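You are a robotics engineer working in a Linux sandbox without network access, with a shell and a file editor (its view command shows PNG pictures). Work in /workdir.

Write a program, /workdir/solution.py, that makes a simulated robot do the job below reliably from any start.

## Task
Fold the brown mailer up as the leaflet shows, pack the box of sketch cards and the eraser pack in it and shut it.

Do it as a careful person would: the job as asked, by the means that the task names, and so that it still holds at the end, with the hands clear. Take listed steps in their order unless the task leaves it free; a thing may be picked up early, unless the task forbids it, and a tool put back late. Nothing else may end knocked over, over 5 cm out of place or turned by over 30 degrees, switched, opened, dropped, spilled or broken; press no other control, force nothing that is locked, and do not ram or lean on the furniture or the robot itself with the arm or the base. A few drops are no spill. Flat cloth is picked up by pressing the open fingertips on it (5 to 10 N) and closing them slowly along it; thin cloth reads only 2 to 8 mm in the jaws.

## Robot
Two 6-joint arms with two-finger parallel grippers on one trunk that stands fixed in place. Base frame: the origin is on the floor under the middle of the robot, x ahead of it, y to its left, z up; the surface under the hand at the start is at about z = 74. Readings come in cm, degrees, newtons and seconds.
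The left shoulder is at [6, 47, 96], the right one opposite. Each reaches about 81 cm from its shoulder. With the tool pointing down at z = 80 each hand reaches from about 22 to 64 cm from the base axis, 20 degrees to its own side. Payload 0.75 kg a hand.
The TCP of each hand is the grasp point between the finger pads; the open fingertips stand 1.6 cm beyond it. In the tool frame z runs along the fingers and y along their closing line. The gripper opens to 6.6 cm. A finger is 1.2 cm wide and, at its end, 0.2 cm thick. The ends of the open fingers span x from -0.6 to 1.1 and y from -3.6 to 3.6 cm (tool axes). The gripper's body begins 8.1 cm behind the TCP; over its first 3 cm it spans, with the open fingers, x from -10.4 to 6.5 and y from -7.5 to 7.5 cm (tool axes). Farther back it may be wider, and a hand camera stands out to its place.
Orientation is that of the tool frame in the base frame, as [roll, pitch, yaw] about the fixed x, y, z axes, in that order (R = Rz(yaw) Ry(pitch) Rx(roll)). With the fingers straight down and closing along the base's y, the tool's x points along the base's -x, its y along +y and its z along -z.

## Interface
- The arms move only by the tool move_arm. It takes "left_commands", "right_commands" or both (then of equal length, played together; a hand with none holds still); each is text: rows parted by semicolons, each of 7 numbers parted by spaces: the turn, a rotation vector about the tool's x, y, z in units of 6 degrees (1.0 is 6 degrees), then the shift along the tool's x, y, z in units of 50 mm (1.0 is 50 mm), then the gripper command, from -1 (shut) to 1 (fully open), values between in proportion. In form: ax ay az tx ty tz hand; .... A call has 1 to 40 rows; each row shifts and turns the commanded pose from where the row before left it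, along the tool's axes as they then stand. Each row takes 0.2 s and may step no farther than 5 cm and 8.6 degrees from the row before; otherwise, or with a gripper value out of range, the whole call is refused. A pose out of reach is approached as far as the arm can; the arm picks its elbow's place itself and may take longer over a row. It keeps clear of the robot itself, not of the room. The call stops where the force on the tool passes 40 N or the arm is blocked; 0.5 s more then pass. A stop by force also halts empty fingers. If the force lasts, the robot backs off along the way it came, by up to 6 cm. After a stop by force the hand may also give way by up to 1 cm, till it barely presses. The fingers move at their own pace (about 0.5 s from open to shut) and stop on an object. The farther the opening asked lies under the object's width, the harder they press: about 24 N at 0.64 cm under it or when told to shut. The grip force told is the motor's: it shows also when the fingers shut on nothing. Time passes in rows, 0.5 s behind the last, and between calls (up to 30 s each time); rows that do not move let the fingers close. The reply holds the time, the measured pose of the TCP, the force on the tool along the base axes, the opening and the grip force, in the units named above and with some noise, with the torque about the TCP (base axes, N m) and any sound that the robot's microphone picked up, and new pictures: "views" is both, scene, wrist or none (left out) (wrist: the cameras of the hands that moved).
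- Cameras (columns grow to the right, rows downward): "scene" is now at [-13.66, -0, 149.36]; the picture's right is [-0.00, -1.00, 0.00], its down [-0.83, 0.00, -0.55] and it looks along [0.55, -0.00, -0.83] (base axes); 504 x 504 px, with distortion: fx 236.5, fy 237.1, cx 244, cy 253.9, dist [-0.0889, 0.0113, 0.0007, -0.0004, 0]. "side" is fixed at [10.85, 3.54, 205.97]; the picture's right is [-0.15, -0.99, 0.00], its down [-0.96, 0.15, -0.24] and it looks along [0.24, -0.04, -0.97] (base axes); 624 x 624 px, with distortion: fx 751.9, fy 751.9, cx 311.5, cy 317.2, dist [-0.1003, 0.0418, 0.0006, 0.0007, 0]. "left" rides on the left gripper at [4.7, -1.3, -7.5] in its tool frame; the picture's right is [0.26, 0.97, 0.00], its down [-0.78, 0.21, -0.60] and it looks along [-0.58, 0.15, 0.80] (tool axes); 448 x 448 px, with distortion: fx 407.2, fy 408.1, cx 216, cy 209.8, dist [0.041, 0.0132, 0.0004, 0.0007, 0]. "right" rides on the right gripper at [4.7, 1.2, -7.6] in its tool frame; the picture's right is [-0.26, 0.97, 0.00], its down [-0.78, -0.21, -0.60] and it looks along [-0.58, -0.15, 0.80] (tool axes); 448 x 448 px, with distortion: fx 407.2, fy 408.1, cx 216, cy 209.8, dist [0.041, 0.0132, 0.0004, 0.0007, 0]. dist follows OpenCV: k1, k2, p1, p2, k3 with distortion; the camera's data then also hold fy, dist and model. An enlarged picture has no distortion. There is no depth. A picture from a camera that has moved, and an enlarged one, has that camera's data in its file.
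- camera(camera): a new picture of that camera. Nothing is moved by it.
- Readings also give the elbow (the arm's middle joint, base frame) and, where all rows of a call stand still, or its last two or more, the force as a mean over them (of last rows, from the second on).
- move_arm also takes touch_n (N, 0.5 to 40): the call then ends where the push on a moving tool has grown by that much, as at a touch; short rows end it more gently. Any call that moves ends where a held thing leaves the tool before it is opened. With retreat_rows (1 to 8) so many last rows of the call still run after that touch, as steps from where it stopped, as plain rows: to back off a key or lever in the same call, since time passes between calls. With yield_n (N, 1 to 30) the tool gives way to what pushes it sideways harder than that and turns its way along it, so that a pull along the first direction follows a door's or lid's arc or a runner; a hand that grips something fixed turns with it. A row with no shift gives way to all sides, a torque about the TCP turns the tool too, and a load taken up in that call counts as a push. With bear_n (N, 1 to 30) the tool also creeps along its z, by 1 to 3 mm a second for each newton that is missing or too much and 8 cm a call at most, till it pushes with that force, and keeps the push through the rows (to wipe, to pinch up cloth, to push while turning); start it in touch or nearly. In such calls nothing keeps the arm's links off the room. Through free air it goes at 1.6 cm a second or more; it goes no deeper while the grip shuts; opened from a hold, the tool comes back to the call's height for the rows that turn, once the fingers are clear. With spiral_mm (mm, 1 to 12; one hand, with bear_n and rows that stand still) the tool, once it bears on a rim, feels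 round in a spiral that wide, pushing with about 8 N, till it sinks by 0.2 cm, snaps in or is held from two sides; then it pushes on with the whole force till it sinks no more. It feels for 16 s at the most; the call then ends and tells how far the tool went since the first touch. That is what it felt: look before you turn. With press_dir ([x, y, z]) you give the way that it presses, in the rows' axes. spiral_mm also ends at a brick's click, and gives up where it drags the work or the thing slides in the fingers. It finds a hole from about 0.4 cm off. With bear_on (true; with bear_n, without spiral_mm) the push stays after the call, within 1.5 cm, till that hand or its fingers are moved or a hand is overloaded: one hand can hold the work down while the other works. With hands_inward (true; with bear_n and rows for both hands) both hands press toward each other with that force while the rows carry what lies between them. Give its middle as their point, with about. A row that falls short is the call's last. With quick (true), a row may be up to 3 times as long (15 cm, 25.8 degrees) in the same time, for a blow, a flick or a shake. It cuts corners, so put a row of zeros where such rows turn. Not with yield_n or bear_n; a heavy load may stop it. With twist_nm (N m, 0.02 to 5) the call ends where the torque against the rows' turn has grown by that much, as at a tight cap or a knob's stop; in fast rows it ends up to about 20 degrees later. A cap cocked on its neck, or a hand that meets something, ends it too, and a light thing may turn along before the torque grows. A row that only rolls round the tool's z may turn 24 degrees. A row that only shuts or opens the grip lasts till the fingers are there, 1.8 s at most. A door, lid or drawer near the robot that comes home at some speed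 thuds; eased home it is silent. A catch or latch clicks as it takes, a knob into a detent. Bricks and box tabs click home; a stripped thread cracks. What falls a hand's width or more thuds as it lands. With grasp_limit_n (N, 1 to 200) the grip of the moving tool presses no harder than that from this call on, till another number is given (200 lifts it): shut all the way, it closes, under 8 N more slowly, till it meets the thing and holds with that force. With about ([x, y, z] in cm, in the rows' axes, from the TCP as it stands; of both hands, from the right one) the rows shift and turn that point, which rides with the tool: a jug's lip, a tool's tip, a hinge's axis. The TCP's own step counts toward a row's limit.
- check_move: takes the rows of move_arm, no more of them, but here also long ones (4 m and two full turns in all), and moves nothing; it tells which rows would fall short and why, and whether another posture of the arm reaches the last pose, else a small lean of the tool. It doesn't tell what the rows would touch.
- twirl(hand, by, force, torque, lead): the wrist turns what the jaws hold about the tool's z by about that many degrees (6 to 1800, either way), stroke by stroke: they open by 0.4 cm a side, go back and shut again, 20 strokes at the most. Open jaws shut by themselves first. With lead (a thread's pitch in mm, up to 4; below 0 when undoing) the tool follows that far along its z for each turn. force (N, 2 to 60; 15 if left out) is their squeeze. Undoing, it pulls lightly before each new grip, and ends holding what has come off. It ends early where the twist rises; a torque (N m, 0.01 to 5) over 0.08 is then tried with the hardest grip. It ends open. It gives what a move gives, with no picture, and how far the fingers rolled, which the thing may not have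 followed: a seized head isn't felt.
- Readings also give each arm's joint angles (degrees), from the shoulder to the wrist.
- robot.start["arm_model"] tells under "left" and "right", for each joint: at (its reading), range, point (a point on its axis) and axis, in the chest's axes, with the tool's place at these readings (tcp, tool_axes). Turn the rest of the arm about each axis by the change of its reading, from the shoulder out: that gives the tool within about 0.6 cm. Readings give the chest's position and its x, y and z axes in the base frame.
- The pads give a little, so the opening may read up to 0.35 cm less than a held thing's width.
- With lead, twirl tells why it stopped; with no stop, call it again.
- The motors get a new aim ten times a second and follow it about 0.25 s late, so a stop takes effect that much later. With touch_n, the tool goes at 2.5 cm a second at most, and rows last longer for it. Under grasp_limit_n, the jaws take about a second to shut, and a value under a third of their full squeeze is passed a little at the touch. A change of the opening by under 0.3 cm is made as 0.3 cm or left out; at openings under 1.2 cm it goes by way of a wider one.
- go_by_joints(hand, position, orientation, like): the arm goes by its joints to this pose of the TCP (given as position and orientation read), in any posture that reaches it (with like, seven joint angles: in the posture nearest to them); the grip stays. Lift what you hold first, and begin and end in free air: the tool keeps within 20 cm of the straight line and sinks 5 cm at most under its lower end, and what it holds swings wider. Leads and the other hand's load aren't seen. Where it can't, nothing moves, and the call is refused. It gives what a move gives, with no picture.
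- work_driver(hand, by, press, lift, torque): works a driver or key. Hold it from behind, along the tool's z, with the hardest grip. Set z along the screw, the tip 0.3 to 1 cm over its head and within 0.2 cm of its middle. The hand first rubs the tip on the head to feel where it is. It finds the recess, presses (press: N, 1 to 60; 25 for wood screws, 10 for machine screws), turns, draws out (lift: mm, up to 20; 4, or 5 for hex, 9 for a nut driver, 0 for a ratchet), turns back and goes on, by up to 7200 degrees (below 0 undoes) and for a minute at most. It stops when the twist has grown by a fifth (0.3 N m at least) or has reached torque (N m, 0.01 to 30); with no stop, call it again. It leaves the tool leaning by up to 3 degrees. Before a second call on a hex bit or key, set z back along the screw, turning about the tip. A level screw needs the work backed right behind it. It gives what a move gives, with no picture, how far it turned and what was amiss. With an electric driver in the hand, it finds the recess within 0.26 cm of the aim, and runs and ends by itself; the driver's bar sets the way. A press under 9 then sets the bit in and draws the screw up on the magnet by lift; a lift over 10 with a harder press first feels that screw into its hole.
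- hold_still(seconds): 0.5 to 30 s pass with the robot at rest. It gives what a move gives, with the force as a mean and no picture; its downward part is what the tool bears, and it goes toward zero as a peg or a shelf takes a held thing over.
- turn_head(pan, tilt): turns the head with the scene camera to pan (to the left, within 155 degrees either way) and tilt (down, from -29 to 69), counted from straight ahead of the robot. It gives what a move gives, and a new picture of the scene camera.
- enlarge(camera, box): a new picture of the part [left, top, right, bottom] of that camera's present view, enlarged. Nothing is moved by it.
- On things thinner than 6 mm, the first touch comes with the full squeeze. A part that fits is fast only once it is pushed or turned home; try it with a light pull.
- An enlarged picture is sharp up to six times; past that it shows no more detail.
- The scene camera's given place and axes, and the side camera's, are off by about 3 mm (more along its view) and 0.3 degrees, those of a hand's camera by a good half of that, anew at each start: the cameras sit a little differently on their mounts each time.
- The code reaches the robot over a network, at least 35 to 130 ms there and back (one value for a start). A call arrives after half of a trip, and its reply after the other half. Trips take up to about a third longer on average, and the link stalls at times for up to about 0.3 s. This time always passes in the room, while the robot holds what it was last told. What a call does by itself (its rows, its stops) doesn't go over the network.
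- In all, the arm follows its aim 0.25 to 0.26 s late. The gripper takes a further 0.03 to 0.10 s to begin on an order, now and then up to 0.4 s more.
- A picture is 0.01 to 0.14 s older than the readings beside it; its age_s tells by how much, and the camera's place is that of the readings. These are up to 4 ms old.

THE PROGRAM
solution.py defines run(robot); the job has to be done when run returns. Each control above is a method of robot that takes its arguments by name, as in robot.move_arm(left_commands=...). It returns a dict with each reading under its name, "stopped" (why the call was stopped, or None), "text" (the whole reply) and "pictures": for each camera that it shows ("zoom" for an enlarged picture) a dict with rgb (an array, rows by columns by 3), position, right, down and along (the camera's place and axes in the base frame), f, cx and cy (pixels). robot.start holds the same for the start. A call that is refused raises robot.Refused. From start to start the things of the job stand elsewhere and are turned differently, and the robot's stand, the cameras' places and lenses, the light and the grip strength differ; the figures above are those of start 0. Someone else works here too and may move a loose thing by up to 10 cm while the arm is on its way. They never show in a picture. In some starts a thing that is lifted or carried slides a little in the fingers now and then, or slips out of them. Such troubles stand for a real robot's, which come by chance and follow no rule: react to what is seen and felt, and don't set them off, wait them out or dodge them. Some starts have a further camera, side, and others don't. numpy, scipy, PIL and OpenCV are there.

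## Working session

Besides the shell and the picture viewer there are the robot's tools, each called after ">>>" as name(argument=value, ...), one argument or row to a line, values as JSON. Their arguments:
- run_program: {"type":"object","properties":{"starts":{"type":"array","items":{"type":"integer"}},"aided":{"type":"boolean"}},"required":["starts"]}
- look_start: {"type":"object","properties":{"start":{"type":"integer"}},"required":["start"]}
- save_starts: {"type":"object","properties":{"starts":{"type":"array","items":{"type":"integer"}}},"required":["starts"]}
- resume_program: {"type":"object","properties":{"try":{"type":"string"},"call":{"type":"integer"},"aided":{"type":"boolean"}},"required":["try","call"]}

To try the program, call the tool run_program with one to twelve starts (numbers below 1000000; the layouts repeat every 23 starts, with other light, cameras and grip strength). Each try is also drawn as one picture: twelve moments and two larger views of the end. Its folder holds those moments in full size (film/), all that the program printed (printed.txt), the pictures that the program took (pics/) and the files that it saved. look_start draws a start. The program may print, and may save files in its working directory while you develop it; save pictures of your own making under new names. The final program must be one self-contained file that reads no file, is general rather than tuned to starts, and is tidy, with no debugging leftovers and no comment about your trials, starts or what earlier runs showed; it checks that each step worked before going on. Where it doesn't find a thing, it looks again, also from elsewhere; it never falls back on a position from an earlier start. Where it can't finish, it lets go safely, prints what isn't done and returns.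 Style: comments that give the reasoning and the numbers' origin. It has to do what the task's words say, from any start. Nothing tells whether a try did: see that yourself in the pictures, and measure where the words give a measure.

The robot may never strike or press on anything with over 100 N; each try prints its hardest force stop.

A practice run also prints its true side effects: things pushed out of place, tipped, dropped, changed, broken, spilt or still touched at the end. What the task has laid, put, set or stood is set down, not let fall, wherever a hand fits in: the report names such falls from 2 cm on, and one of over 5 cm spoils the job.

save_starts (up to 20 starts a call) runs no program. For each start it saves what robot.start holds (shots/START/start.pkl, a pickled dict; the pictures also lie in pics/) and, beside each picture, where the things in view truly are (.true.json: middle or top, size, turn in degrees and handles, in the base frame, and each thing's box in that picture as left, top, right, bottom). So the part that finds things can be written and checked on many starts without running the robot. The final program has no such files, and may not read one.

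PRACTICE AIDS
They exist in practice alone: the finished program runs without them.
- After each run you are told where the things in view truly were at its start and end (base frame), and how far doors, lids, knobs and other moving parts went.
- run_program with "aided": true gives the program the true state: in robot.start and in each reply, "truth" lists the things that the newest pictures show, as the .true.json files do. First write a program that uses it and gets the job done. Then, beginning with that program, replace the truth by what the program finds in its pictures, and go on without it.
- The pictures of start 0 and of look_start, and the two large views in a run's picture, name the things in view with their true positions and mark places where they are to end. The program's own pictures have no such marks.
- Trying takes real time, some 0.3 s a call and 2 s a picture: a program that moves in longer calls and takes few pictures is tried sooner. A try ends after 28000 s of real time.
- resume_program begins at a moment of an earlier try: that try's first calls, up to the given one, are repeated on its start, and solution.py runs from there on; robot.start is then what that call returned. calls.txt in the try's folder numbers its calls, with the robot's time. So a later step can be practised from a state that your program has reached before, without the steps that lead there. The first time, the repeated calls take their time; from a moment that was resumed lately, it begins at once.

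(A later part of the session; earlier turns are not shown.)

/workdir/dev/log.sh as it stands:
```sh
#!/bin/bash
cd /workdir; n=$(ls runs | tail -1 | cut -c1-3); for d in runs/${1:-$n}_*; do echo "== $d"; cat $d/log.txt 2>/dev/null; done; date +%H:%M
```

>>> resume_program(
  try="036_start2",
  call=196,
  aided=true,
)

```text
start 2: the program ran to its end; ended at 537 s after 17 calls; force stops 0; side effects: none; picture: runs/037_start2/film.png
truly, at the start (base frame, cm): brown mailer middle [36.1, 1.2, 74.1], turned -97.0 degrees; box of sketch cards middle [46.7, -21.0, 74.9], turned 114.0 degrees; brown mailer inside top [36.5, 1.1, 74.3], turned -97.0 degrees; eraser pack middle [49.8, 29.0, 74.9], turned 160.0 degrees; brown mailer right wall top middle [34.3, -13.7, 74.1], turned to 0.0 degrees (shut 90.0, open 0.0); brown mailer right outer wall middle [34.7, -10.7, 74.1], turned to -0.0 degrees (shut 90.0, open 0.0); brown mailer right inner wall middle [34.0, -16.6, 74.1], turned to 0.0 degrees (shut 90.0, open 0.0); brown mailer right front ear middle [26.3, -9.3, 74.1], turned to -0.0 degrees (shut 90.0, open 0.0); brown mailer right back ear middle [43.1, -11.3, 74.1], turned to 0.0 degrees (shut 90.0, open 0.0); brown mailer left front ear middle [29.1, 13.7, 74.1], turned to -0.0 degrees (shut 90.0, open 0.0); brown mailer left outer wall middle [37.5, 13.1, 74.1], turned to -0.0 degrees (shut 90.0, open 0.0); brown mailer left wall top middle [37.9, 16.1, 74.1], turned to 0.0 degrees (shut 90.0, open 0.0); brown mailer front wall middle [27.6, 2.2, 74.1], turned to 0.0 degrees (shut 90.0, open 0.0); brown mailer left inner wall middle [38.2, 19.0, 74.1], turned to 0.0 degrees (shut 90.0, open 0.0); brown mailer back wall middle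 [44.6, 0.2, 74.1], turned to -0.0 degrees (shut 90.0, open 0.0); brown mailer right lid wing middle [51.9, -10.9, 74.1], turned to 0.0 degrees (shut 90.0, open 0.0)
truly, at the end (base frame, cm): brown mailer middle [42.3, -0.4, 74.1], turned -92.0 degrees; box of sketch cards middle [42.7, -41.8, 74.9], turned 87.0 degrees; brown mailer inside top [42.7, -0.4, 74.3], turned -92.0 degrees; eraser pack middle [28.0, 29.7, 74.9], turned 161.0 degrees; brown mailer right lid wing middle [48.1, -10.7, 85.3], turned to 0.0 degrees (shut 90.0, open 0.0); brown mailer left lid wing middle [48.9, 9.5, 85.3], turned to 0.0 degrees (shut 90.0, open 0.0); brown mailer left inner wall middle [42.6, 9.9, 80.5], turned to 38.9 degrees (shut 90.0, open 0.0); brown mailer left wall top middle [42.7, 12.1, 78.6], turned to 54.3 degrees (shut 90.0, open 0.0); brown mailer right inner wall middle [41.6, -18.3, 74.3], turned to 0.1 degrees (shut 90.0, open 0.0); brown mailer right wall top middle [41.7, -15.4, 74.2], turned to 0.2 degrees (shut 90.0, open 0.0); brown mailer right front ear middle [38.6, -9.1, 76.7], turned to 92.8 degrees (shut 90.0, open 0.0); brown mailer left front ear middle [39.3, 8.8, 76.7], turned to 89.1 degrees (shut 90.0, open 0.0); brown mailer left outer wall middle [42.7, 10.6, 76.2], turned to 51.4 degrees (shut 90.0, open 0.0); board clip middle [45.8, 44.5, 77.9], turned -90.0 degrees; brown mailer right outer wall middle [41.8, -12.4, 74.2], turned to 0.8 degrees (shut 90.0, open 0.0); brown mailer tuck flap middle [48.8, -0.6, 93.2], turned to 0.0 degrees (shut 90.0, open 0.0)
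truly, parts that move: brown mailer right wall top turns from 90 (shut) to 0 (open) degrees: 0 at the start, 0 to 0.3 on the way, 0.2 at the end; brown mailer right outer wall turns from 90 (shut) to 0 (open) degrees: -0 at the start, -0 to 1.9 on the way, 0.8 at the end; brown mailer right inner wall turns from 90 (shut) to 0 (open) degrees: 0 at the start, 0 to 0.1 on the way, 0.1 at the end; brown mailer right front ear turns from 90 (shut) to 0 (open) degrees: -0 at the start, -0 to 92.9 on the way, 92.8 at the end; brown mailer right back ear turns from 90 (shut) to 0 (open) degrees: 0 at the start, 0 to 94.7 on the way, 94.7 at the end; brown mailer left front ear turns from 90 (shut) to 0 (open) degrees: -0 at the start, -0 to 94.1 on the way, 89.1 at the end; brown mailer left outer wall turns from 90 (shut) to 0 (open) degrees: -0 at the start, -0 to 90.6 on the way, 51.4 at the end; brown mailer left wall top turns from 90 (shut) to 0 (open) degrees: 0 at the start, 0 to 99.1 on the way, 54.3 at the end
```

```bash
cd /workdir && dev/log.sh | cut -c1-190
```

```text
== runs/037_start2
  #200 l at [-4.11 10.19  8.77] lag [-0.22 -0.33 -0.07] F [-2.87  3.99  2.5 ] o 5.96 w35
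T#201 roll [90. 20. 36. 40.  6.] [42.2, -0.5, 74.1] -2.0 tilt 0 BEr=95 BEl=96 FEr=93 FEl=92 Inl=8 Our=1 Oul=91 Rml=10 back=87 front=90
  #202 l at [-3.25  7.19  5.07] lag [-0.41 -0.15 -0.37] F [-3.18  4.37  5.3 ] o 6.3 w33
T#203 roll [90.  87.  30.  24.   6.2] [42.2, -0.5, 74.1] -2.0 tilt 0 BEr=95 BEl=96 FEr=93 FEl=94 Inl=13 Our=1 Oul=91 Rml=68 back=87 front=90
  #204 l at [-2.33  7.62  2.83] lag [-0.07 -0.27  0.35] F [-3.26  3.87  4.7 ] o 4.44 w59
T#205 roll [ 90.   126.     0.     0.     4.31] [42.2, -0.4, 74.1] -2.0 tilt 0 BEr=95 BEl=95 FEr=93 FEl=92 Inl=31 Our=1 Oul=91 Rml=99 back=88 front=90
  #206 l at [-2.52  8.31  1.5 ] lag [0.12 0.12 0.01] F [ 1.75 -3.73  8.  ] o 2.37 w56
T#207 roll [ 90.   165.     0.     0.     2.15] [42.2, -0.4, 74.1] -2.0 tilt 0 BEr=95 BEl=89 FEr=93 FEl=90 Inl=61 Our=1 Oul=89 Rml=98 back=88 front=90
  #208 l at [-2.56  8.49  1.5 ] lag [ 0.16  0.48 -0.2 ] F [ 2.05 -3.72  5.9 ] o 2.0 w55
T#209 pinched [42.2, -0.4, 74.1] -2.0 tilt 0 BEr=95 BEl=89 FEr=93 FEl=90 Inl=77 Our=1 Oul=89 Rml=87 back=88 front=90
T#213 rolled [42.3, -0.4, 74.1] -2.0 tilt 0 BEr=95? BEl=89? FEr=93 FEl=89 Inl=39 Our=1 Oul=51 Rml=54 back=88? front=90?
saved r1 call 213 t 537.1
05:26
```

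```bash
cd /workdir && ls && wc -l src/*.py dev/* && cat src/b_model.py
```

```text
dev
pics
runs
shots
solution.py
src
start0
    82 src/a_geom.py
    79 src/b_model.py
   213 src/c_arm.py
   170 src/d_vision.py
   116 src/e_setup.py
   208 src/g_fold.py
    18 dev/an1.py
    13 dev/an2.py
    19 dev/an3.py
    18 dev/an4.py
    19 dev/an5.py
    89 dev/cal.pkl
    72 dev/dry.py
   104 dev/fake.py
    56 dev/flatfit.py
    85 dev/harness.py
    26 dev/lib0.py
    73 dev/lib1.py
     2 dev/log.sh
     3 dev/mk.sh
    59 dev/model.py
    21 dev/mont.py
    89 dev/plan.py
    21 dev/rect.py
  1655 total
# ---------------------------------------------------------------------------
# The mailer. Its frame lies on the table under the middle of the floor:
# u from the front wall to the lid, v to the left, w up. The outline was
# measured in an enlarged picture of the flat blank, to about 0.3 mm.
# ---------------------------------------------------------------------------

CARD = 0.25             # thickness of the board
HALF_U = 5.9            # middle of the floor to the front and back creases
HALF_V = 9.3            # middle of the floor to the side creases
WALL = 5.3              # height of the walls
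EAR_V = 9.0             # the ears' creases
LID = 11.45             # lid, from its hinge to the crease of the tuck flap
WING_V = 8.27           # the lid wings' creases


class Panel:
    def __init__(self, parent, hinge, axis, outline):
        self.parent = parent
        self.hinge = np.array([*hinge, CARD / 2])
        self.axis = np.array(axis, float)       # positive angles fold the panel in
        self.outline = np.array(outline, float)


def make_panels():
    """Panels by name, each after its parent; those of one side as (name, side)."""
    def both_v(half):
        return half + [(u, -v) for u, v in half[::-1]]

    def both_u(half):
        return half + [(-u, v) for u, v in half[::-1]]

    panels = {
        "floor": Panel(None, (0, 0), Z, both_v([(-HALF_U, HALF_V), (HALF_U, HALF_V)])),
        "front": Panel("floor", (-HALF_U, 0), Y, both_v(
            [(-5.9, 9.0), (-11.2, 9.0), (-11.2, 1.1), (-10.65, 0.95), (-10.25, 0.55), (-10.1, 0.01)])),
        "back": Panel("floor", (HALF_U, 0), -Y, both_v([(5.9, 9.0), (11.2, 9.0)])),
        "lid": Panel("back", (11.2, 0), -Y, both_v([(11.2, 8.27), (22.65, 8.27)])),
        "tuck": Panel("lid", (22.65, 0), -Y, both_v(
            [(22.65, 7.73), (25.14, 7.73), (25.95, 7.56), (26.67, 7.1), (27.15, 6.4), (27.33, 5.52)])),
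    }
    ear = [(6.2, 9.0), (6.2, 14.02), (6.57, 14.42), (9.4, 14.42), (10.8, 11.97), (11.0, 9.0)]
    for s in SIDES:
        for name, parent, crease, outline in (
                ("outer", "floor", HALF_V, both_u([(5.9, 9.3), (6.06, 9.9), (6.06, 14.65)])),
                ("rim", ("outer", s), 14.65, both_u([(5.62, 14.65), (5.62, 15.3)])),
                ("inner", ("rim", s), 15.3, both_u(
                    [(5.62, 15.3), (5.33, 20.35), (4.3, 20.35), (4.05, 20.66), (2.15, 20.66), (1.9, 20.35)])),
                ("front ear", "front", EAR_V, [(-u, v) for u, v in ear]),
                ("back ear", "back", EAR_V, ear),
                ("wing", "lid", WING_V,
                 [(11.45, 8.27), (11.58, 8.9), (11.97, 9.62), (12.64, 10.36), (13.7, 11.18), (14.9, 11.9),
                  (16.3, 12.56), (20.43, 12.56), (22.0, 8.27)])):
            panels[name, s] = Panel(parent, (0, s * crease), s * X, np.array(outline) * [1, s])
    return panels


PANELS = make_panels()
SLOTS = [np.array([(1.87, 8.43), (4.3, 8.43), (4.3, 8.89), (1.87, 8.89)]) * [a, b]
         for a in (1, -1) for b in (1, -1)]


def panel_frames(angles):
    """For each panel, the motion from where it lies in the flat blank to where it is folded."""
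    frames = {}
    for name, panel in PANELS.items():
        frames[name] = np.eye(4) if panel.parent is None else \
            frames[panel.parent] @ about(panel.hinge, turn(panel.axis, angles.get(name, 0.0)))
    return frames


def folded(name, angles, u, v, above=0.0):
    """Where a point of a panel lies when folded; above counts from the middle of the board."""
    return apply(panel_frames(angles)[name], [u, v, CARD / 2 + above])


def lift(outline, w):
    return np.c_[outline, np.full(len(outline), w)]
```

```bash
cd /workdir && cat src/g_fold.py
```

```text
# ---------------------------------------------------------------------------
# Folding
# ---------------------------------------------------------------------------

def blend(x, table):
    """Interpolate the rows of a table by its first column."""
    table = np.array(table, float)
    return [np.interp(x, table[:, 0], column) for column in table[:, 1:].T]


def steps(a, b, size=10):
    return list(np.linspace(a, b, int(np.ceil(abs(b - a) / size)) + 1))


class Fold(Setup):
    def along(self, side, u, v, w):
        """A vector in the mailer's frame; v counts toward the given side."""
        return self.M[:3, :3] @ [u, side * v, w]

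    def hold(self, side, T, opening=OPEN, force=14):
        """Press the fingertips down at T."""
        self.come({side: [shifted(T, 9 * Z), shifted(T, 1.2 * Z)]}, opening)
        self.arms.move({side: [T, T]}, push={side: [0 * Z, -force * Z]}, speed=0.6)

    def unhold(self, side):
        T = self.arms[side].goal
        self.leave(side, T, shifted(T, 1.2 * Z), shifted(T, 8 * Z - 3 * T[:3, 2]), push={side: 0 * Z})

    def drag(self, goal, spots):
        """Slide the mailer to the pose goal, with one hand pressed on it at each spot."""
        starts = {s: self.place(s, *spots[s], CARD, aim(s, 18, 0, 0)) for s in SIDES}
        self.come({s: [shifted(T, 8 * Z), shifted(T, Z)] for s, T in starts.items()}, 0)
        self.arms.move({s: [T, T] for s, T in starts.items()}, push={s: [0 * Z, -7 * Z] for s in SIDES}, speed=0.5)
        motion = goal @ inv(self.M)
        ends = {s: apply(motion, self.arms[s].now[:3, 3]) for s in SIDES}
        self.arms.move({s: [between(np.eye(4), motion, f) @ T for f in (0.25, 0.5, 0.75, 1)]
                        for s, T in starts.items()}, speed=0.8)
        for _ in range(3):          # friction holds the soft arms back
            miss = {s: (ends[s] - self.arms[s].now[:3, 3]) * [1, 1, 0] for s in SIDES}
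            if max(map(norm, miss.values())) < 0.12:
                break
            self.arms.move({s: shifted(self.arms[s].goal, miss[s]) for s in SIDES}, speed=0.3)
        slack = {s: shifted(self.arms[s].goal, -self.arms[s].lag * [1, 1, 0]) for s in SIDES}
        self.arms.move({s: [T, T, shifted(T, Z), shifted(T, 8 * Z)] for s, T in slack.items()},
                       push={s: [-7 * Z, 0 * Z] for s in SIDES})
        self.park()

    def pry(self, side, u, crease, edge, top, force=3.5):
        """Raise a flat panel that points to the side by the friction of a fingertip on its edge."""
        opening, outward = 4.2, self.along(side, 0, 1, 0)

        def at(angle, beyond=0.0):
            tip = apply(about([u, crease, CARD / 2], turn(X, angle)), [u, edge + beyond, 0.0])
            return finger(self.place(side, *tip, aim(side, 10 - 0.7 * angle, 0, 0)), opening, outward)

        self.come({side: [shifted(at(0, 0.6), 8 * Z), shifted(at(0, 0.6), Z)]}, opening)
        self.arms.move({side: [at(0, 0.6), at(0, 0.6), at(0), at(0)]}, speed=0.3,
                       push={side: [0 * Z, -2 * Z, -2 * Z, -force * outward]})
        angles = steps(0, top, 4)
        self.arms.move({side: [at(a) for a in angles]}, speed=0.25,
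                       push={side: [self.along(side, 0, -force * cos(a), -force * sin(a)) for a in angles]})
        S(self, side); T_(self, 'pried')
        self.arms.move({side: [at(top), at(top, 1.0)]}, push={side: 0 * Z}, speed=0.5)
        self.leave(side, shifted(at(top, 1.5), 6 * Z))

    def raise_wall(self, side, name, peak):
        """Take the front or back wall by the ear that is pried up, and bend it over to the angle peak."""
        end, ear = (1 if name == "back" else -1), (name + " ear", LEFT)

        grasp = [3.7, 1.6]              # the fingertips' distance from the wall's crease and from the ear's

        @noted(self, lambda wall: {name: wall, (ear[0], side): blend(wall, EAR_BEND)[0]})
        def at(wall):
            F = panel_frames({name: wall, ear: blend(wall, EAR_BEND)[0]})[ear]
            R = turn(Z, -end * 36) @ np.array([[end, 0, 0], [0, 0, -1], [0, end, 0]])
            return self.M @ mirrored(side, F @ pose([end * (HALF_U + grasp[0]), EAR_V + grasp[1], CARD / 2], R))

        @noted(self, lambda wall, bend, *more: {name: wall, (ear[0], side): bend})
        def scoop(wall, bend, u, depth, opening, under=0.0):
            tip = folded(ear, {name: wall, ear: bend}, end * u, EAR_V + depth, -CARD / 2 - under)
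            tip = apply(self.M, np.maximum(tip, [-99, 0, 0.3]) * [1, side, 1])
            return finger(pose(tip, at(30)[:3, :3]), opening, -Z)

        def load(wall):
            return 2.5 * self.along(side, -end * sin(wall), 0, cos(wall))

        start = scoop(0, 0, 8.4, 6.3, 3.5)
        self.come({side: [shifted(start, 8 * Z), shifted(start, 0.8 * Z)]}, 3.5)
        self.arms.move({side: [start, scoop(0, 0, 8.4, 4.6, 3.5), scoop(0, 20, 8.5, 4.3, 3.5, 0.3),
                               scoop(0, 36, 8.7, 4.0, 3.5, 0.1), scoop(0, 38, 9.6, 1.6, 3.5, 0.1),
                               scoop(4, 36, 9.6, 1.6, 2.2), scoop(16, 33, 9.6, 1.6, 1.5), scoop(30, 30, 9.6, 1.6, 1.3), at(30)]},
                       grip={side: [3.5] * 5 + [2.2, 1.5, 1.3, 0]}, push={side: [0 * Z] * 5 + [load(0), load(30)]},
                       speed=0.4, rest=2)
        S(self, side); T_(self, 'pinched')
        for first, last in ((30, 55), (55, 90)):
            self.arms.move({side: [at(a) for a in steps(first, last)]}, speed=0.6,
                           push={side: [load(a) for a in steps(first, last)]})
            # The ear slips in the fingers while it lines up with them.
            u, v, w = apply(inv(self.M), self.arms[side].now[:3, 3]) * [end, side, 1] - [HALF_U, EAR_V, CARD / 2]
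            grasp[:] = u * cos(last) + w * sin(last), v / cos(blend(last, EAR_BEND)[0])
        self.arms.move({side: at(90)}, push={side: -3 * Z})
        self.unhold(-side)
        self.arms.move({side: [at(a) for a in steps(90, peak)]}, speed=0.6)
        self.robot.hold_still(seconds=14)
        S(self, side); T_(self, 'peak')
        self.arms.move({side: [at(a) for a in steps(peak, 138)]}, speed=0.6)
        self.arms.move({}, grip={side: 1.0}, rest=2)
        self.arms.move({}, grip={side: 0}, rest=2)
        self.arms.move({side: [at(a) for a in steps(138, 88)]}, speed=0.6)
        S(self, side); T_(self, 'back')
        self.arms.move({side: [at(88)] * 2}, push={side: 0 * Z}, grip={side: [0, 3.5]}, rest=1)
        self.leave(side, at(88) @ pose(-8 * Z))

    def fold_ear(self, side, name):
        """Sweep an ear round with one finger and pinch it flat against its wall."""
        end, ear, wall = (1 if name == "back" else -1), (name + " ear", LEFT), self.angles[name]

        def gap(bend):
            return np.interp(bend, (90, 120, 150), (4.4, 3.6, 2.3))

        @noted(self, lambda bend: {(ear[0], side): max(bend, 0)})
        def at(bend):
            height, radius, lean = blend(bend, ((60, 1.5, 4.0, 45), (140, 2.9, 2.8, 59 if name == "back" else 45)))
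            tip = folded(ear, {name: wall, ear: bend}, end * (HALF_U + height), EAR_V + radius, -CARD)
            R = turn(Y, end * (90 - wall)) @ aim(LEFT, lean, 0, -90)
            return self.M @ mirrored(side, finger(pose(tip, R), gap(bend), -end * X))

        first = min(self.angles.get((ear[0], side), 0), 60) - 25
        self.come({side: [shifted(at(first) @ pose(-6 * Z), 5 * Z), at(first) @ pose(-5 * Z)]}, gap(0))
        bends = steps(first, 150, 15)
        self.arms.move({side: [at(b) for b in bends]}, grip={side: [gap(b) for b in bends]}, speed=0.8)
        S(self, side); T_(self, 'swept')
        self.arms.move({}, grip={side: 0}, rest=3)
        S(self, side); T_(self, 'flat')
        bends = steps(150, 75, 15)
        self.arms.move({side: [at(b) for b in bends]}, grip={side: [gap(b) for b in bends]}, speed=0.8)
        self.leave(side, at(75) @ pose(-9 * Z))
        self.angles[ear[0], side] = 92

    def lift_side(self, side, top=85):
        """Bend a side wall up, so that it stays well clear of the table.

        The other hand tilts the blank by its front wall, to let a finger in under the edge.
        """
        other, opening = -side, 3.5

        @noted(self, lambda angle, *more: {("outer", side): angle})
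        def at(angle, beyond=0.0):
            radius, lean = blend(angle, ((0, 9.9, 42), (40, 8.8, 40), (85, 8.5, 25)))
            tip = [-3.2, HALF_V + (radius + beyond) * cos(angle), max(0.4, radius * sin(angle))]
            return finger(self.place(side, *tip, aim(side, lean, 0, 0)), opening, -Z)

        wall = self.place(other, -HALF_U, 2.5, 2.8, aim(other, 10, 0, 90))
        tilted = shifted(about(wall[:3, 3], turn(self.along(side, side, 0, 0), 3)) @ wall, 1.5 * Z)
        self.come({other: [shifted(wall, 8 * Z), wall], side: [shifted(at(0, 2.6), 8 * Z), at(0, 2.6)]}, opening)
        self.arms.move({}, grip={other: 0}, rest=2)
        self.arms.move({other: tilted}, speed=0.4)
        S(self, side, other); T_(self, 'tilted')
        self.arms.move({side: at(0)}, speed=0.5)
        self.arms.move({side: [at(10), at(20)], other: wall}, push={other: [0 * Z, -6 * Z]}, speed=0.5)
        S(self, side, other); T_(self, 'under')
        self.arms.move({side: [at(a) for a in steps(20, top)]}, speed=0.8)
        S(self, side, other); T_(self, 'top')
        self.arms.move({side: [at(a) for a in steps(top, 30)] + [at(30) @ pose(-5 * Z)]}, speed=1.5)
        self.arms.move({}, grip={other: opening}, push={other: 0 * Z}, rest=1)
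        self.arms.move({s: [shifted(self.arms[s].goal, 8 * Z), pose(self.parked(s)[:3, 3], self.arms[s].goal[:3, :3])]
                        for s in SIDES})

    def roll_side(self, side):
        """Stand a side wall up, roll its inner half over the ears and pinch it till its tabs click in.

        The upper finger leads the inner wall round; from half way the lower one holds the outer wall upright.
        """
        def creases(wall, roll, side=LEFT):
            rim = np.interp(roll, (0, 20, 113, 180), (0, 11, 99, 95))       # the rim's crease gives first
            return {("outer", side): wall, ("rim", side): rim, ("inner", side): roll - rim}

        def touch(wall, roll):
            return folded(("inner", LEFT), creases(wall, roll), -2.4, 15.3 + 4.1, -CARD)

        @noted(self, lambda wall, roll, *more: creases(wall, roll, side))
        def at(wall, roll, lean, twist, opening):
            T = pose(touch(wall, roll), aim(LEFT, lean, 0, twist - 180))
            return self.M @ mirrored(side, finger(T, opening, Z - Y))

        first = self.angles["outer", side] - 12
        way = [(a, *blend(a, ((first, 0, 50, 85, 1.3), (first + 20, 15, 48, 75, 1.3), (90, 20, 36, 40, 6.0))))
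               for a in steps(first, 90)]
        for roll in steps(35, 165, 13):
            _, v, w = touch(90, roll)
            lean = np.clip(np.degrees(np.arctan2(w - 3.2, 9.5 - v)), 0, 30)
            twist = np.interp(lean, (15, 30), (0, 24))
            way.append((90, roll, lean, twist, 6.0 if roll < 75 else min(6.2, (9.5 - v) / cos(lean) / cos(twist))))
        start = at(*way[0])
        self.come({side: [shifted(start, self.along(side, 0, 5, 8)), shifted(start, self.along(side, 0, 4, 0))]}, 1.3)
        for part in (way[:-11], way[-11:-6], way[-6:-3], way[-3:]):
            # The lower finger has to rub down the outer wall, against about 7 N.
            self.arms.move({side: [at(*p) for p in part]}, grip={side: [p[-1] for p in part]}, speed=0.6,
                           push={side: [-np.interp(p[1], (90, 135), (0, 7)) * Z for p in part]})
            S(self, side); T_(self, 'roll %s' % (np.array(part[-1]),))
        pinch = self.place(side, -2.4, 8.97, 1.3, aim(side, 0, 0, 180))
        self.arms.move({side: pinch}, grip={side: 0}, speed=0.4, rest=4)
        S(self, side); T_(self, 'pinched')
        self.arms.move({}, grip={side: 3.0}, push={side: 0 * Z}, rest=2)
        self.leave(side, pinch @ pose(-10 * Z))


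EAR_BEND = [(30, 29), (60, 17), (90, 2), (120, -14), (150, -28)]
```

```bash
cd /workdir && cat src/a_geom.py src/c_arm.py
```

```text
import cv2
import numpy as np
from scipy.optimize import least_squares
from scipy.spatial.transform import Rotation

LEFT, RIGHT = 1, -1                     # a side is the sign of y (or v) on it
SIDES = (LEFT, RIGHT)
NAME = {LEFT: "left", RIGHT: "right"}
X, Y, Z = np.eye(3)


class Trouble(Exception):
    """A step did not work; the text says what is not done."""


# ---------------------------------------------------------------------------
# Geometry (cm and degrees; poses are 4 x 4 matrices)
# ---------------------------------------------------------------------------

def sin(a):
    return np.sin(np.radians(a))


def cos(a):
    return np.cos(np.radians(a))


def norm(v):
    return float(np.linalg.norm(v))


def unit(v):
    return np.asarray(v, float) / norm(v)


def turn(axis, degrees):
    return cv2.Rodrigues(unit(axis) * np.radians(degrees))[0]


def turn_vector(R):
    """The rotation vector of R, in degrees."""
    return np.degrees(Rotation.from_matrix(R).as_rotvec())


def pose(p, R=np.eye(3)):
    T = np.eye(4)
    T[:3, :3], T[:3, 3] = R, p
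    return T


def inv(T):
    return pose(-T[:3, :3].T @ T[:3, 3], T[:3, :3].T)


def apply(T, points):
    return np.asarray(points, float) @ T[:3, :3].T + T[:3, 3]


def about(point, R):
    """The motion that turns by R about a point."""
    return pose(point - R @ np.asarray(point, float), R)


def nudge(x, centre=np.zeros(3)):
    """A shift x[:3] with a turn by the rotation vector x[3:6] about centre."""
    R = cv2.Rodrigues(np.radians(np.asarray(x[3:6], float)))[0]
    return pose(x[:3] + centre - R @ centre, R)


def flat_pose(x, y, z, yaw):
    return pose([x, y, z], turn(Z, yaw))


def yaw_of(T):
    return float(np.degrees(np.arctan2(T[1, 0], T[0, 0])))


def between(A, B, f):
    R = cv2.Rodrigues(np.radians(turn_vector(A[:3, :3].T @ B[:3, :3])) * f)[0]
    return pose(A[:3, 3] + (B[:3, 3] - A[:3, 3]) * f, A[:3, :3] @ R)


# ---------------------------------------------------------------------------
# The arms
# ---------------------------------------------------------------------------

TIP = pose([0.25, 0.0, 1.55])   # the middle of the fingertips, in the tool frame
OPEN = 6.6
DOWN = np.diag([-1.0, 1.0, -1.0])
# Measured on the arms: friction leaves each joint so many degrees behind its aim,
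# the arm's weight puts it off by so many more, and it gives one radian to so many N m.
JOINT_LAG = np.array([0.28, 0.66, 0.45, 0.13, 0.12, 0.35])
JOINT_SAG = np.array([0.0, -0.6, 0.1, 0.0, -0.3, 0.0])
JOINT_STIFFNESS = np.array([65, 230, 220, 20, 95, 8])


def aim(side, out=0.0, back=0.0, spin=0.0):
    """A hand's orientation, mirrored for the right hand.

    From fingers down and closing along v, the hand spins about the vertical
    (at -90 the fingers close along u and the hand camera looks inward). Then
    the wrist leans back (to +u) and out (to the hand's own side).
    """
    return turn(X, -side * out) @ turn(Y, back) @ turn(Z, side * spin) @ DOWN


def mirrored(side, T):
    """The pose for either hand that matches the left hand's pose T."""
    return np.diag([1, side, 1, 1]) @ T @ np.diag([1, side, 1, 1])


def shifted(T, by):
    return pose(by) @ T


class Hand:
    """One arm. Its poses are those of the fingertips' middle, where they truly are."""

    def __init__(self, side, start):
        self.side, self.name = side, NAME[side]
        model = start["arm_model"][self.name]
        chest = pose(start["chest position"], np.array(start["chest axes"]).T)
        self.real = [k for k, axis in enumerate(model["axis"]) if norm(axis) > 0.5]
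        self.at = np.array(model["at"])[self.real]
        self.limits = np.array(model["range"])[self.real]
        self.points = apply(chest, model["point"])[self.real]
        self.axes = np.array([unit(model["axis"][k]) for k in self.real]) @ chest[:3, :3].T
        tool = Rotation.from_matrix(np.array(model["tool_axes"]).T).as_matrix()
        self.home = chest @ pose(model["tcp"], tool) @ TIP
        self.offsets = np.zeros(6)      # true joint angles minus their readings
        self.mount = np.eye(4)          # the hand camera's true pose in the frame of its given one
        self.opening = start[self.name + "_opening"]
        self.sag = JOINT_SAG.copy()
        self.read(start)
        self.adopt(self.forward(self.q_read + self.sag))

    def forward(self, q, jacobian=False):
        T, axes, points = np.eye(4), [], []
        for axis, point, angle in zip(self.axes, self.points, q - self.at):
            axes.append(T[:3, :3] @ axis)
            points.append(apply(T, point))
            T = T @ about(point, turn(axis, angle))
        T = T @ self.home
        if not jacobian:
            return T
        return T, np.vstack([np.cross(axes, T[:3, 3] - np.array(points)).T, np.array(axes).T])

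    def inverse(self, goal, q):
        """The joint angles near q that reach goal, or come closest (damped Newton steps)."""
        weight = np.array([1, 1, 1, 20, 20, 20])        # a radian counts as the hand's length
        for _ in range(60):
            T, J = self.forward(q, True)
            miss = weight * np.r_[goal[:3, 3] - T[:3, 3], np.radians(turn_vector(goal[:3, :3] @ T[:3, :3].T))]
            if norm(miss) < 1e-3:
                break
            J = J * weight[:, None]
            step = np.linalg.solve(J.T @ J + (0.02 + norm(miss)) * np.eye(6), J.T @ miss)
            q = q + np.degrees(step) * min(1.0, 0.3 / np.abs(step).max())
        return q

    def swing(self, goal):
        """Waypoints to goal, on a straight line, that turn the hand the way round that its joints allow."""
        start, first = self.goal, self.q_goal + self.offsets
        last = first
        for f in (0.25, 0.5, 0.75, 1):
            last = self.inverse(between(start, goal, f), last)
        if last[4] < 0:                 # the wrist's other posture
            last = last * [1, 1, 1, 1, -1, 1] + [0, 0, 0, 180, 0, 180]
        last = self.inverse(goal, (last + 180) % 360 - 180)
        count = int(np.abs(last - first).max() / 25) + 1
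        return [pose(between(start, goal, f)[:3, 3], self.forward(first + (last - first) * f)[:3, :3])
                for f in (np.arange(count) + 1) / count]

    def read(self, reply):
        R = Rotation.from_euler("xyz", reply[self.name + "_orientation"], degrees=True).as_matrix()
        self.reading = pose(reply[self.name + "_position"], R) @ TIP
        # The pose is given more finely than the joint angles.
        self.q_read = self.inverse(self.reading, np.array(reply[self.name + "_joint angles"])[self.real])
        self.width = reply[self.name + "_opening"]
        self.force = np.array(reply[self.name + "_force"])

    def adopt(self, sent):
        """Go on from the present pose; sent is the pose that the robot takes for commanded."""
        self.sent, self.q_goal = sent, self.q_read
        self.way, self.push = np.zeros(6), np.zeros(3)

    @property
    def now(self):
        return self.forward(self.q_read + self.offsets)

    @property
    def goal(self):
        return self.forward(self.q_goal + self.offsets)

    @property
    def lag(self):
        """From where the fingertips are to where they are meant to be."""
        return self.goal[:3, 3] - self.now[:3, 3]

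    def command(self, goal, opening, push):
        """The pose to ask for, so that the fingertips get to goal and push with a force there.

        Each joint is aimed ahead by its friction, its sag and its share of the push.
        """
        q = self.inverse(goal, self.q_goal + self.offsets) - self.offsets
        self.way = np.clip(self.way + (q - self.q_goal) / 0.1, -1, 1)
        torques = push @ self.forward(q + self.offsets, True)[1][:3] / 100
        self.q_goal, self.opening, self.push = q, opening, push
        return self.forward(q + self.sag + JOINT_LAG * self.way + np.degrees(torques / JOINT_STIFFNESS))


def row(A, B, opening):
    """The row of move_arm that takes the fingertips from A to B."""
    step = TIP @ inv(A) @ B @ inv(TIP)
    return [*turn_vector(step[:3, :3]) / 6, *step[:3, 3] / 5, np.clip(2 * opening / OPEN - 1, -1, 1)]


def finger(T, opening, way):
    """The hand's pose that puts one finger, the one on the side of the direction way, at T."""
    return T @ pose([0, -np.sign(T[:3, 1] @ way) * opening / 2, 0])


class Arms:
    def __init__(self, robot):
        self.robot = robot
        self.hands = {s: Hand(s, robot.start) for s in SIDES}
        self.heard = ""

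    def __getitem__(self, side):
        return self.hands[side]

    def move(self, paths, grip=None, push=None, speed=3.5, rest=0, free=False, **options):
        """Move the hands through their waypoints together, by up to speed cm a row.

        paths gives each moving side a pose or a list of them. grip gives sides the
        opening, and push the force that they are to exert, as one value or one for
        each waypoint; both last till they are changed. After a move that ends free,
        what is left of the miss is taken for sag.
        """
        def listed(value):
            return value if isinstance(value, list) else [value]

        grip, push = grip or {}, push or {}
        sides = [s for s in SIDES if s in paths or s in grip or s in push]
        tracks = {s: [[self[s].goal] + listed(paths.get(s, [])), [self[s].push] + listed(push.get(s, [])),
                      [self[s].opening] + listed(grip.get(s, []))] for s in sides}
        rows = {s: [] for s in sides}
        for k in range(max(2, *(len(p) for s in sides for p in tracks[s])) - 1):
            ends = {s: [p[min(i, len(p) - 1)] for p in tracks[s] for i in (k, k + 1)] for s in sides}
            count = max(max(norm(B[:3, 3] - A[:3, 3]) / speed, norm(G - F) / 6, abs(b - a) / 2.5,
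                            norm(turn_vector(A[:3, :3].T @ B[:3, :3])) / min(6.5, 8 * speed))
                        for A, B, F, G, a, b in ends.values())
            count = max(1, int(np.ceil(count - 1e-6)))
            for s, (A, B, F, G, a, b) in ends.items():
                rows[s] += [(between(A, B, f), a + (b - a) * f, F + (G - F) * f) for f in (np.arange(count) + 1) / count]
        reply = self.play({s: r + r[-1:] * (rest + free) for s, r in rows.items()}, options)
        for s in sides if free else ():
            self[s].sag = self[s].sag + 0.4 * np.clip(self[s].q_goal - self[s].q_read, -0.6, 0.6)
        return reply

    def play(self, stages, options):
        """Send stages (pose, opening, push) as rows, 40 to a call; a row may span 5 cm and 8.6 degrees."""
        sides, rows = list(stages), []
        for stage in zip(*stages.values()):
            legs = [(rows[-1][k][0] if rows else self[s].sent, self[s].command(*stage[k]), stage[k][1])
                    for k, s in enumerate(sides)]
            parts = 1 + int(max(max(norm(r[:3]) / 1.4, norm(r[3:6]) / 0.97) for r in (row(*leg) for leg in legs)))
            rows += [[(between(A, B, (n + 1) / parts), opening) for A, B, opening in legs] for n in range(parts)]
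        for first in range(0, len(rows), 40):
            batch, commands = rows[first:first + 40], {}
            for k, s in enumerate(sides):
                starts = [self[s].sent] + [r[k][0] for r in batch]
                commands[NAME[s] + "_commands"] = "; ".join(
                    " ".join("%.5f" % n for n in row(A, *r[k])) for A, r in zip(starts, batch))
            try:
                reply = self.robot.move_arm(**commands, **options)
            except self.robot.Refused as refusal:
                for s in sides:
                    self[s].adopt(self[s].sent)
                raise Trouble("a move was refused: %s" % refusal)
            for k, s in enumerate(sides):
                self[s].sent = batch[-1][k][0]
            self.take(reply, sides)
        return reply

    def take(self, reply, moved):
        for hand in self.hands.values():
            hand.read(reply)
        cut = [s for s in moved if reply["stopped"] or any(k.startswith(NAME[s] + " hand") for k in reply)]
        for s in cut:
            self[s].adopt(self[s].reading)
        if cut:
            raise Trouble("a move was cut short: %s" % (reply["stopped"] or [v for k, v in reply.items() if " hand" in k]))
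```

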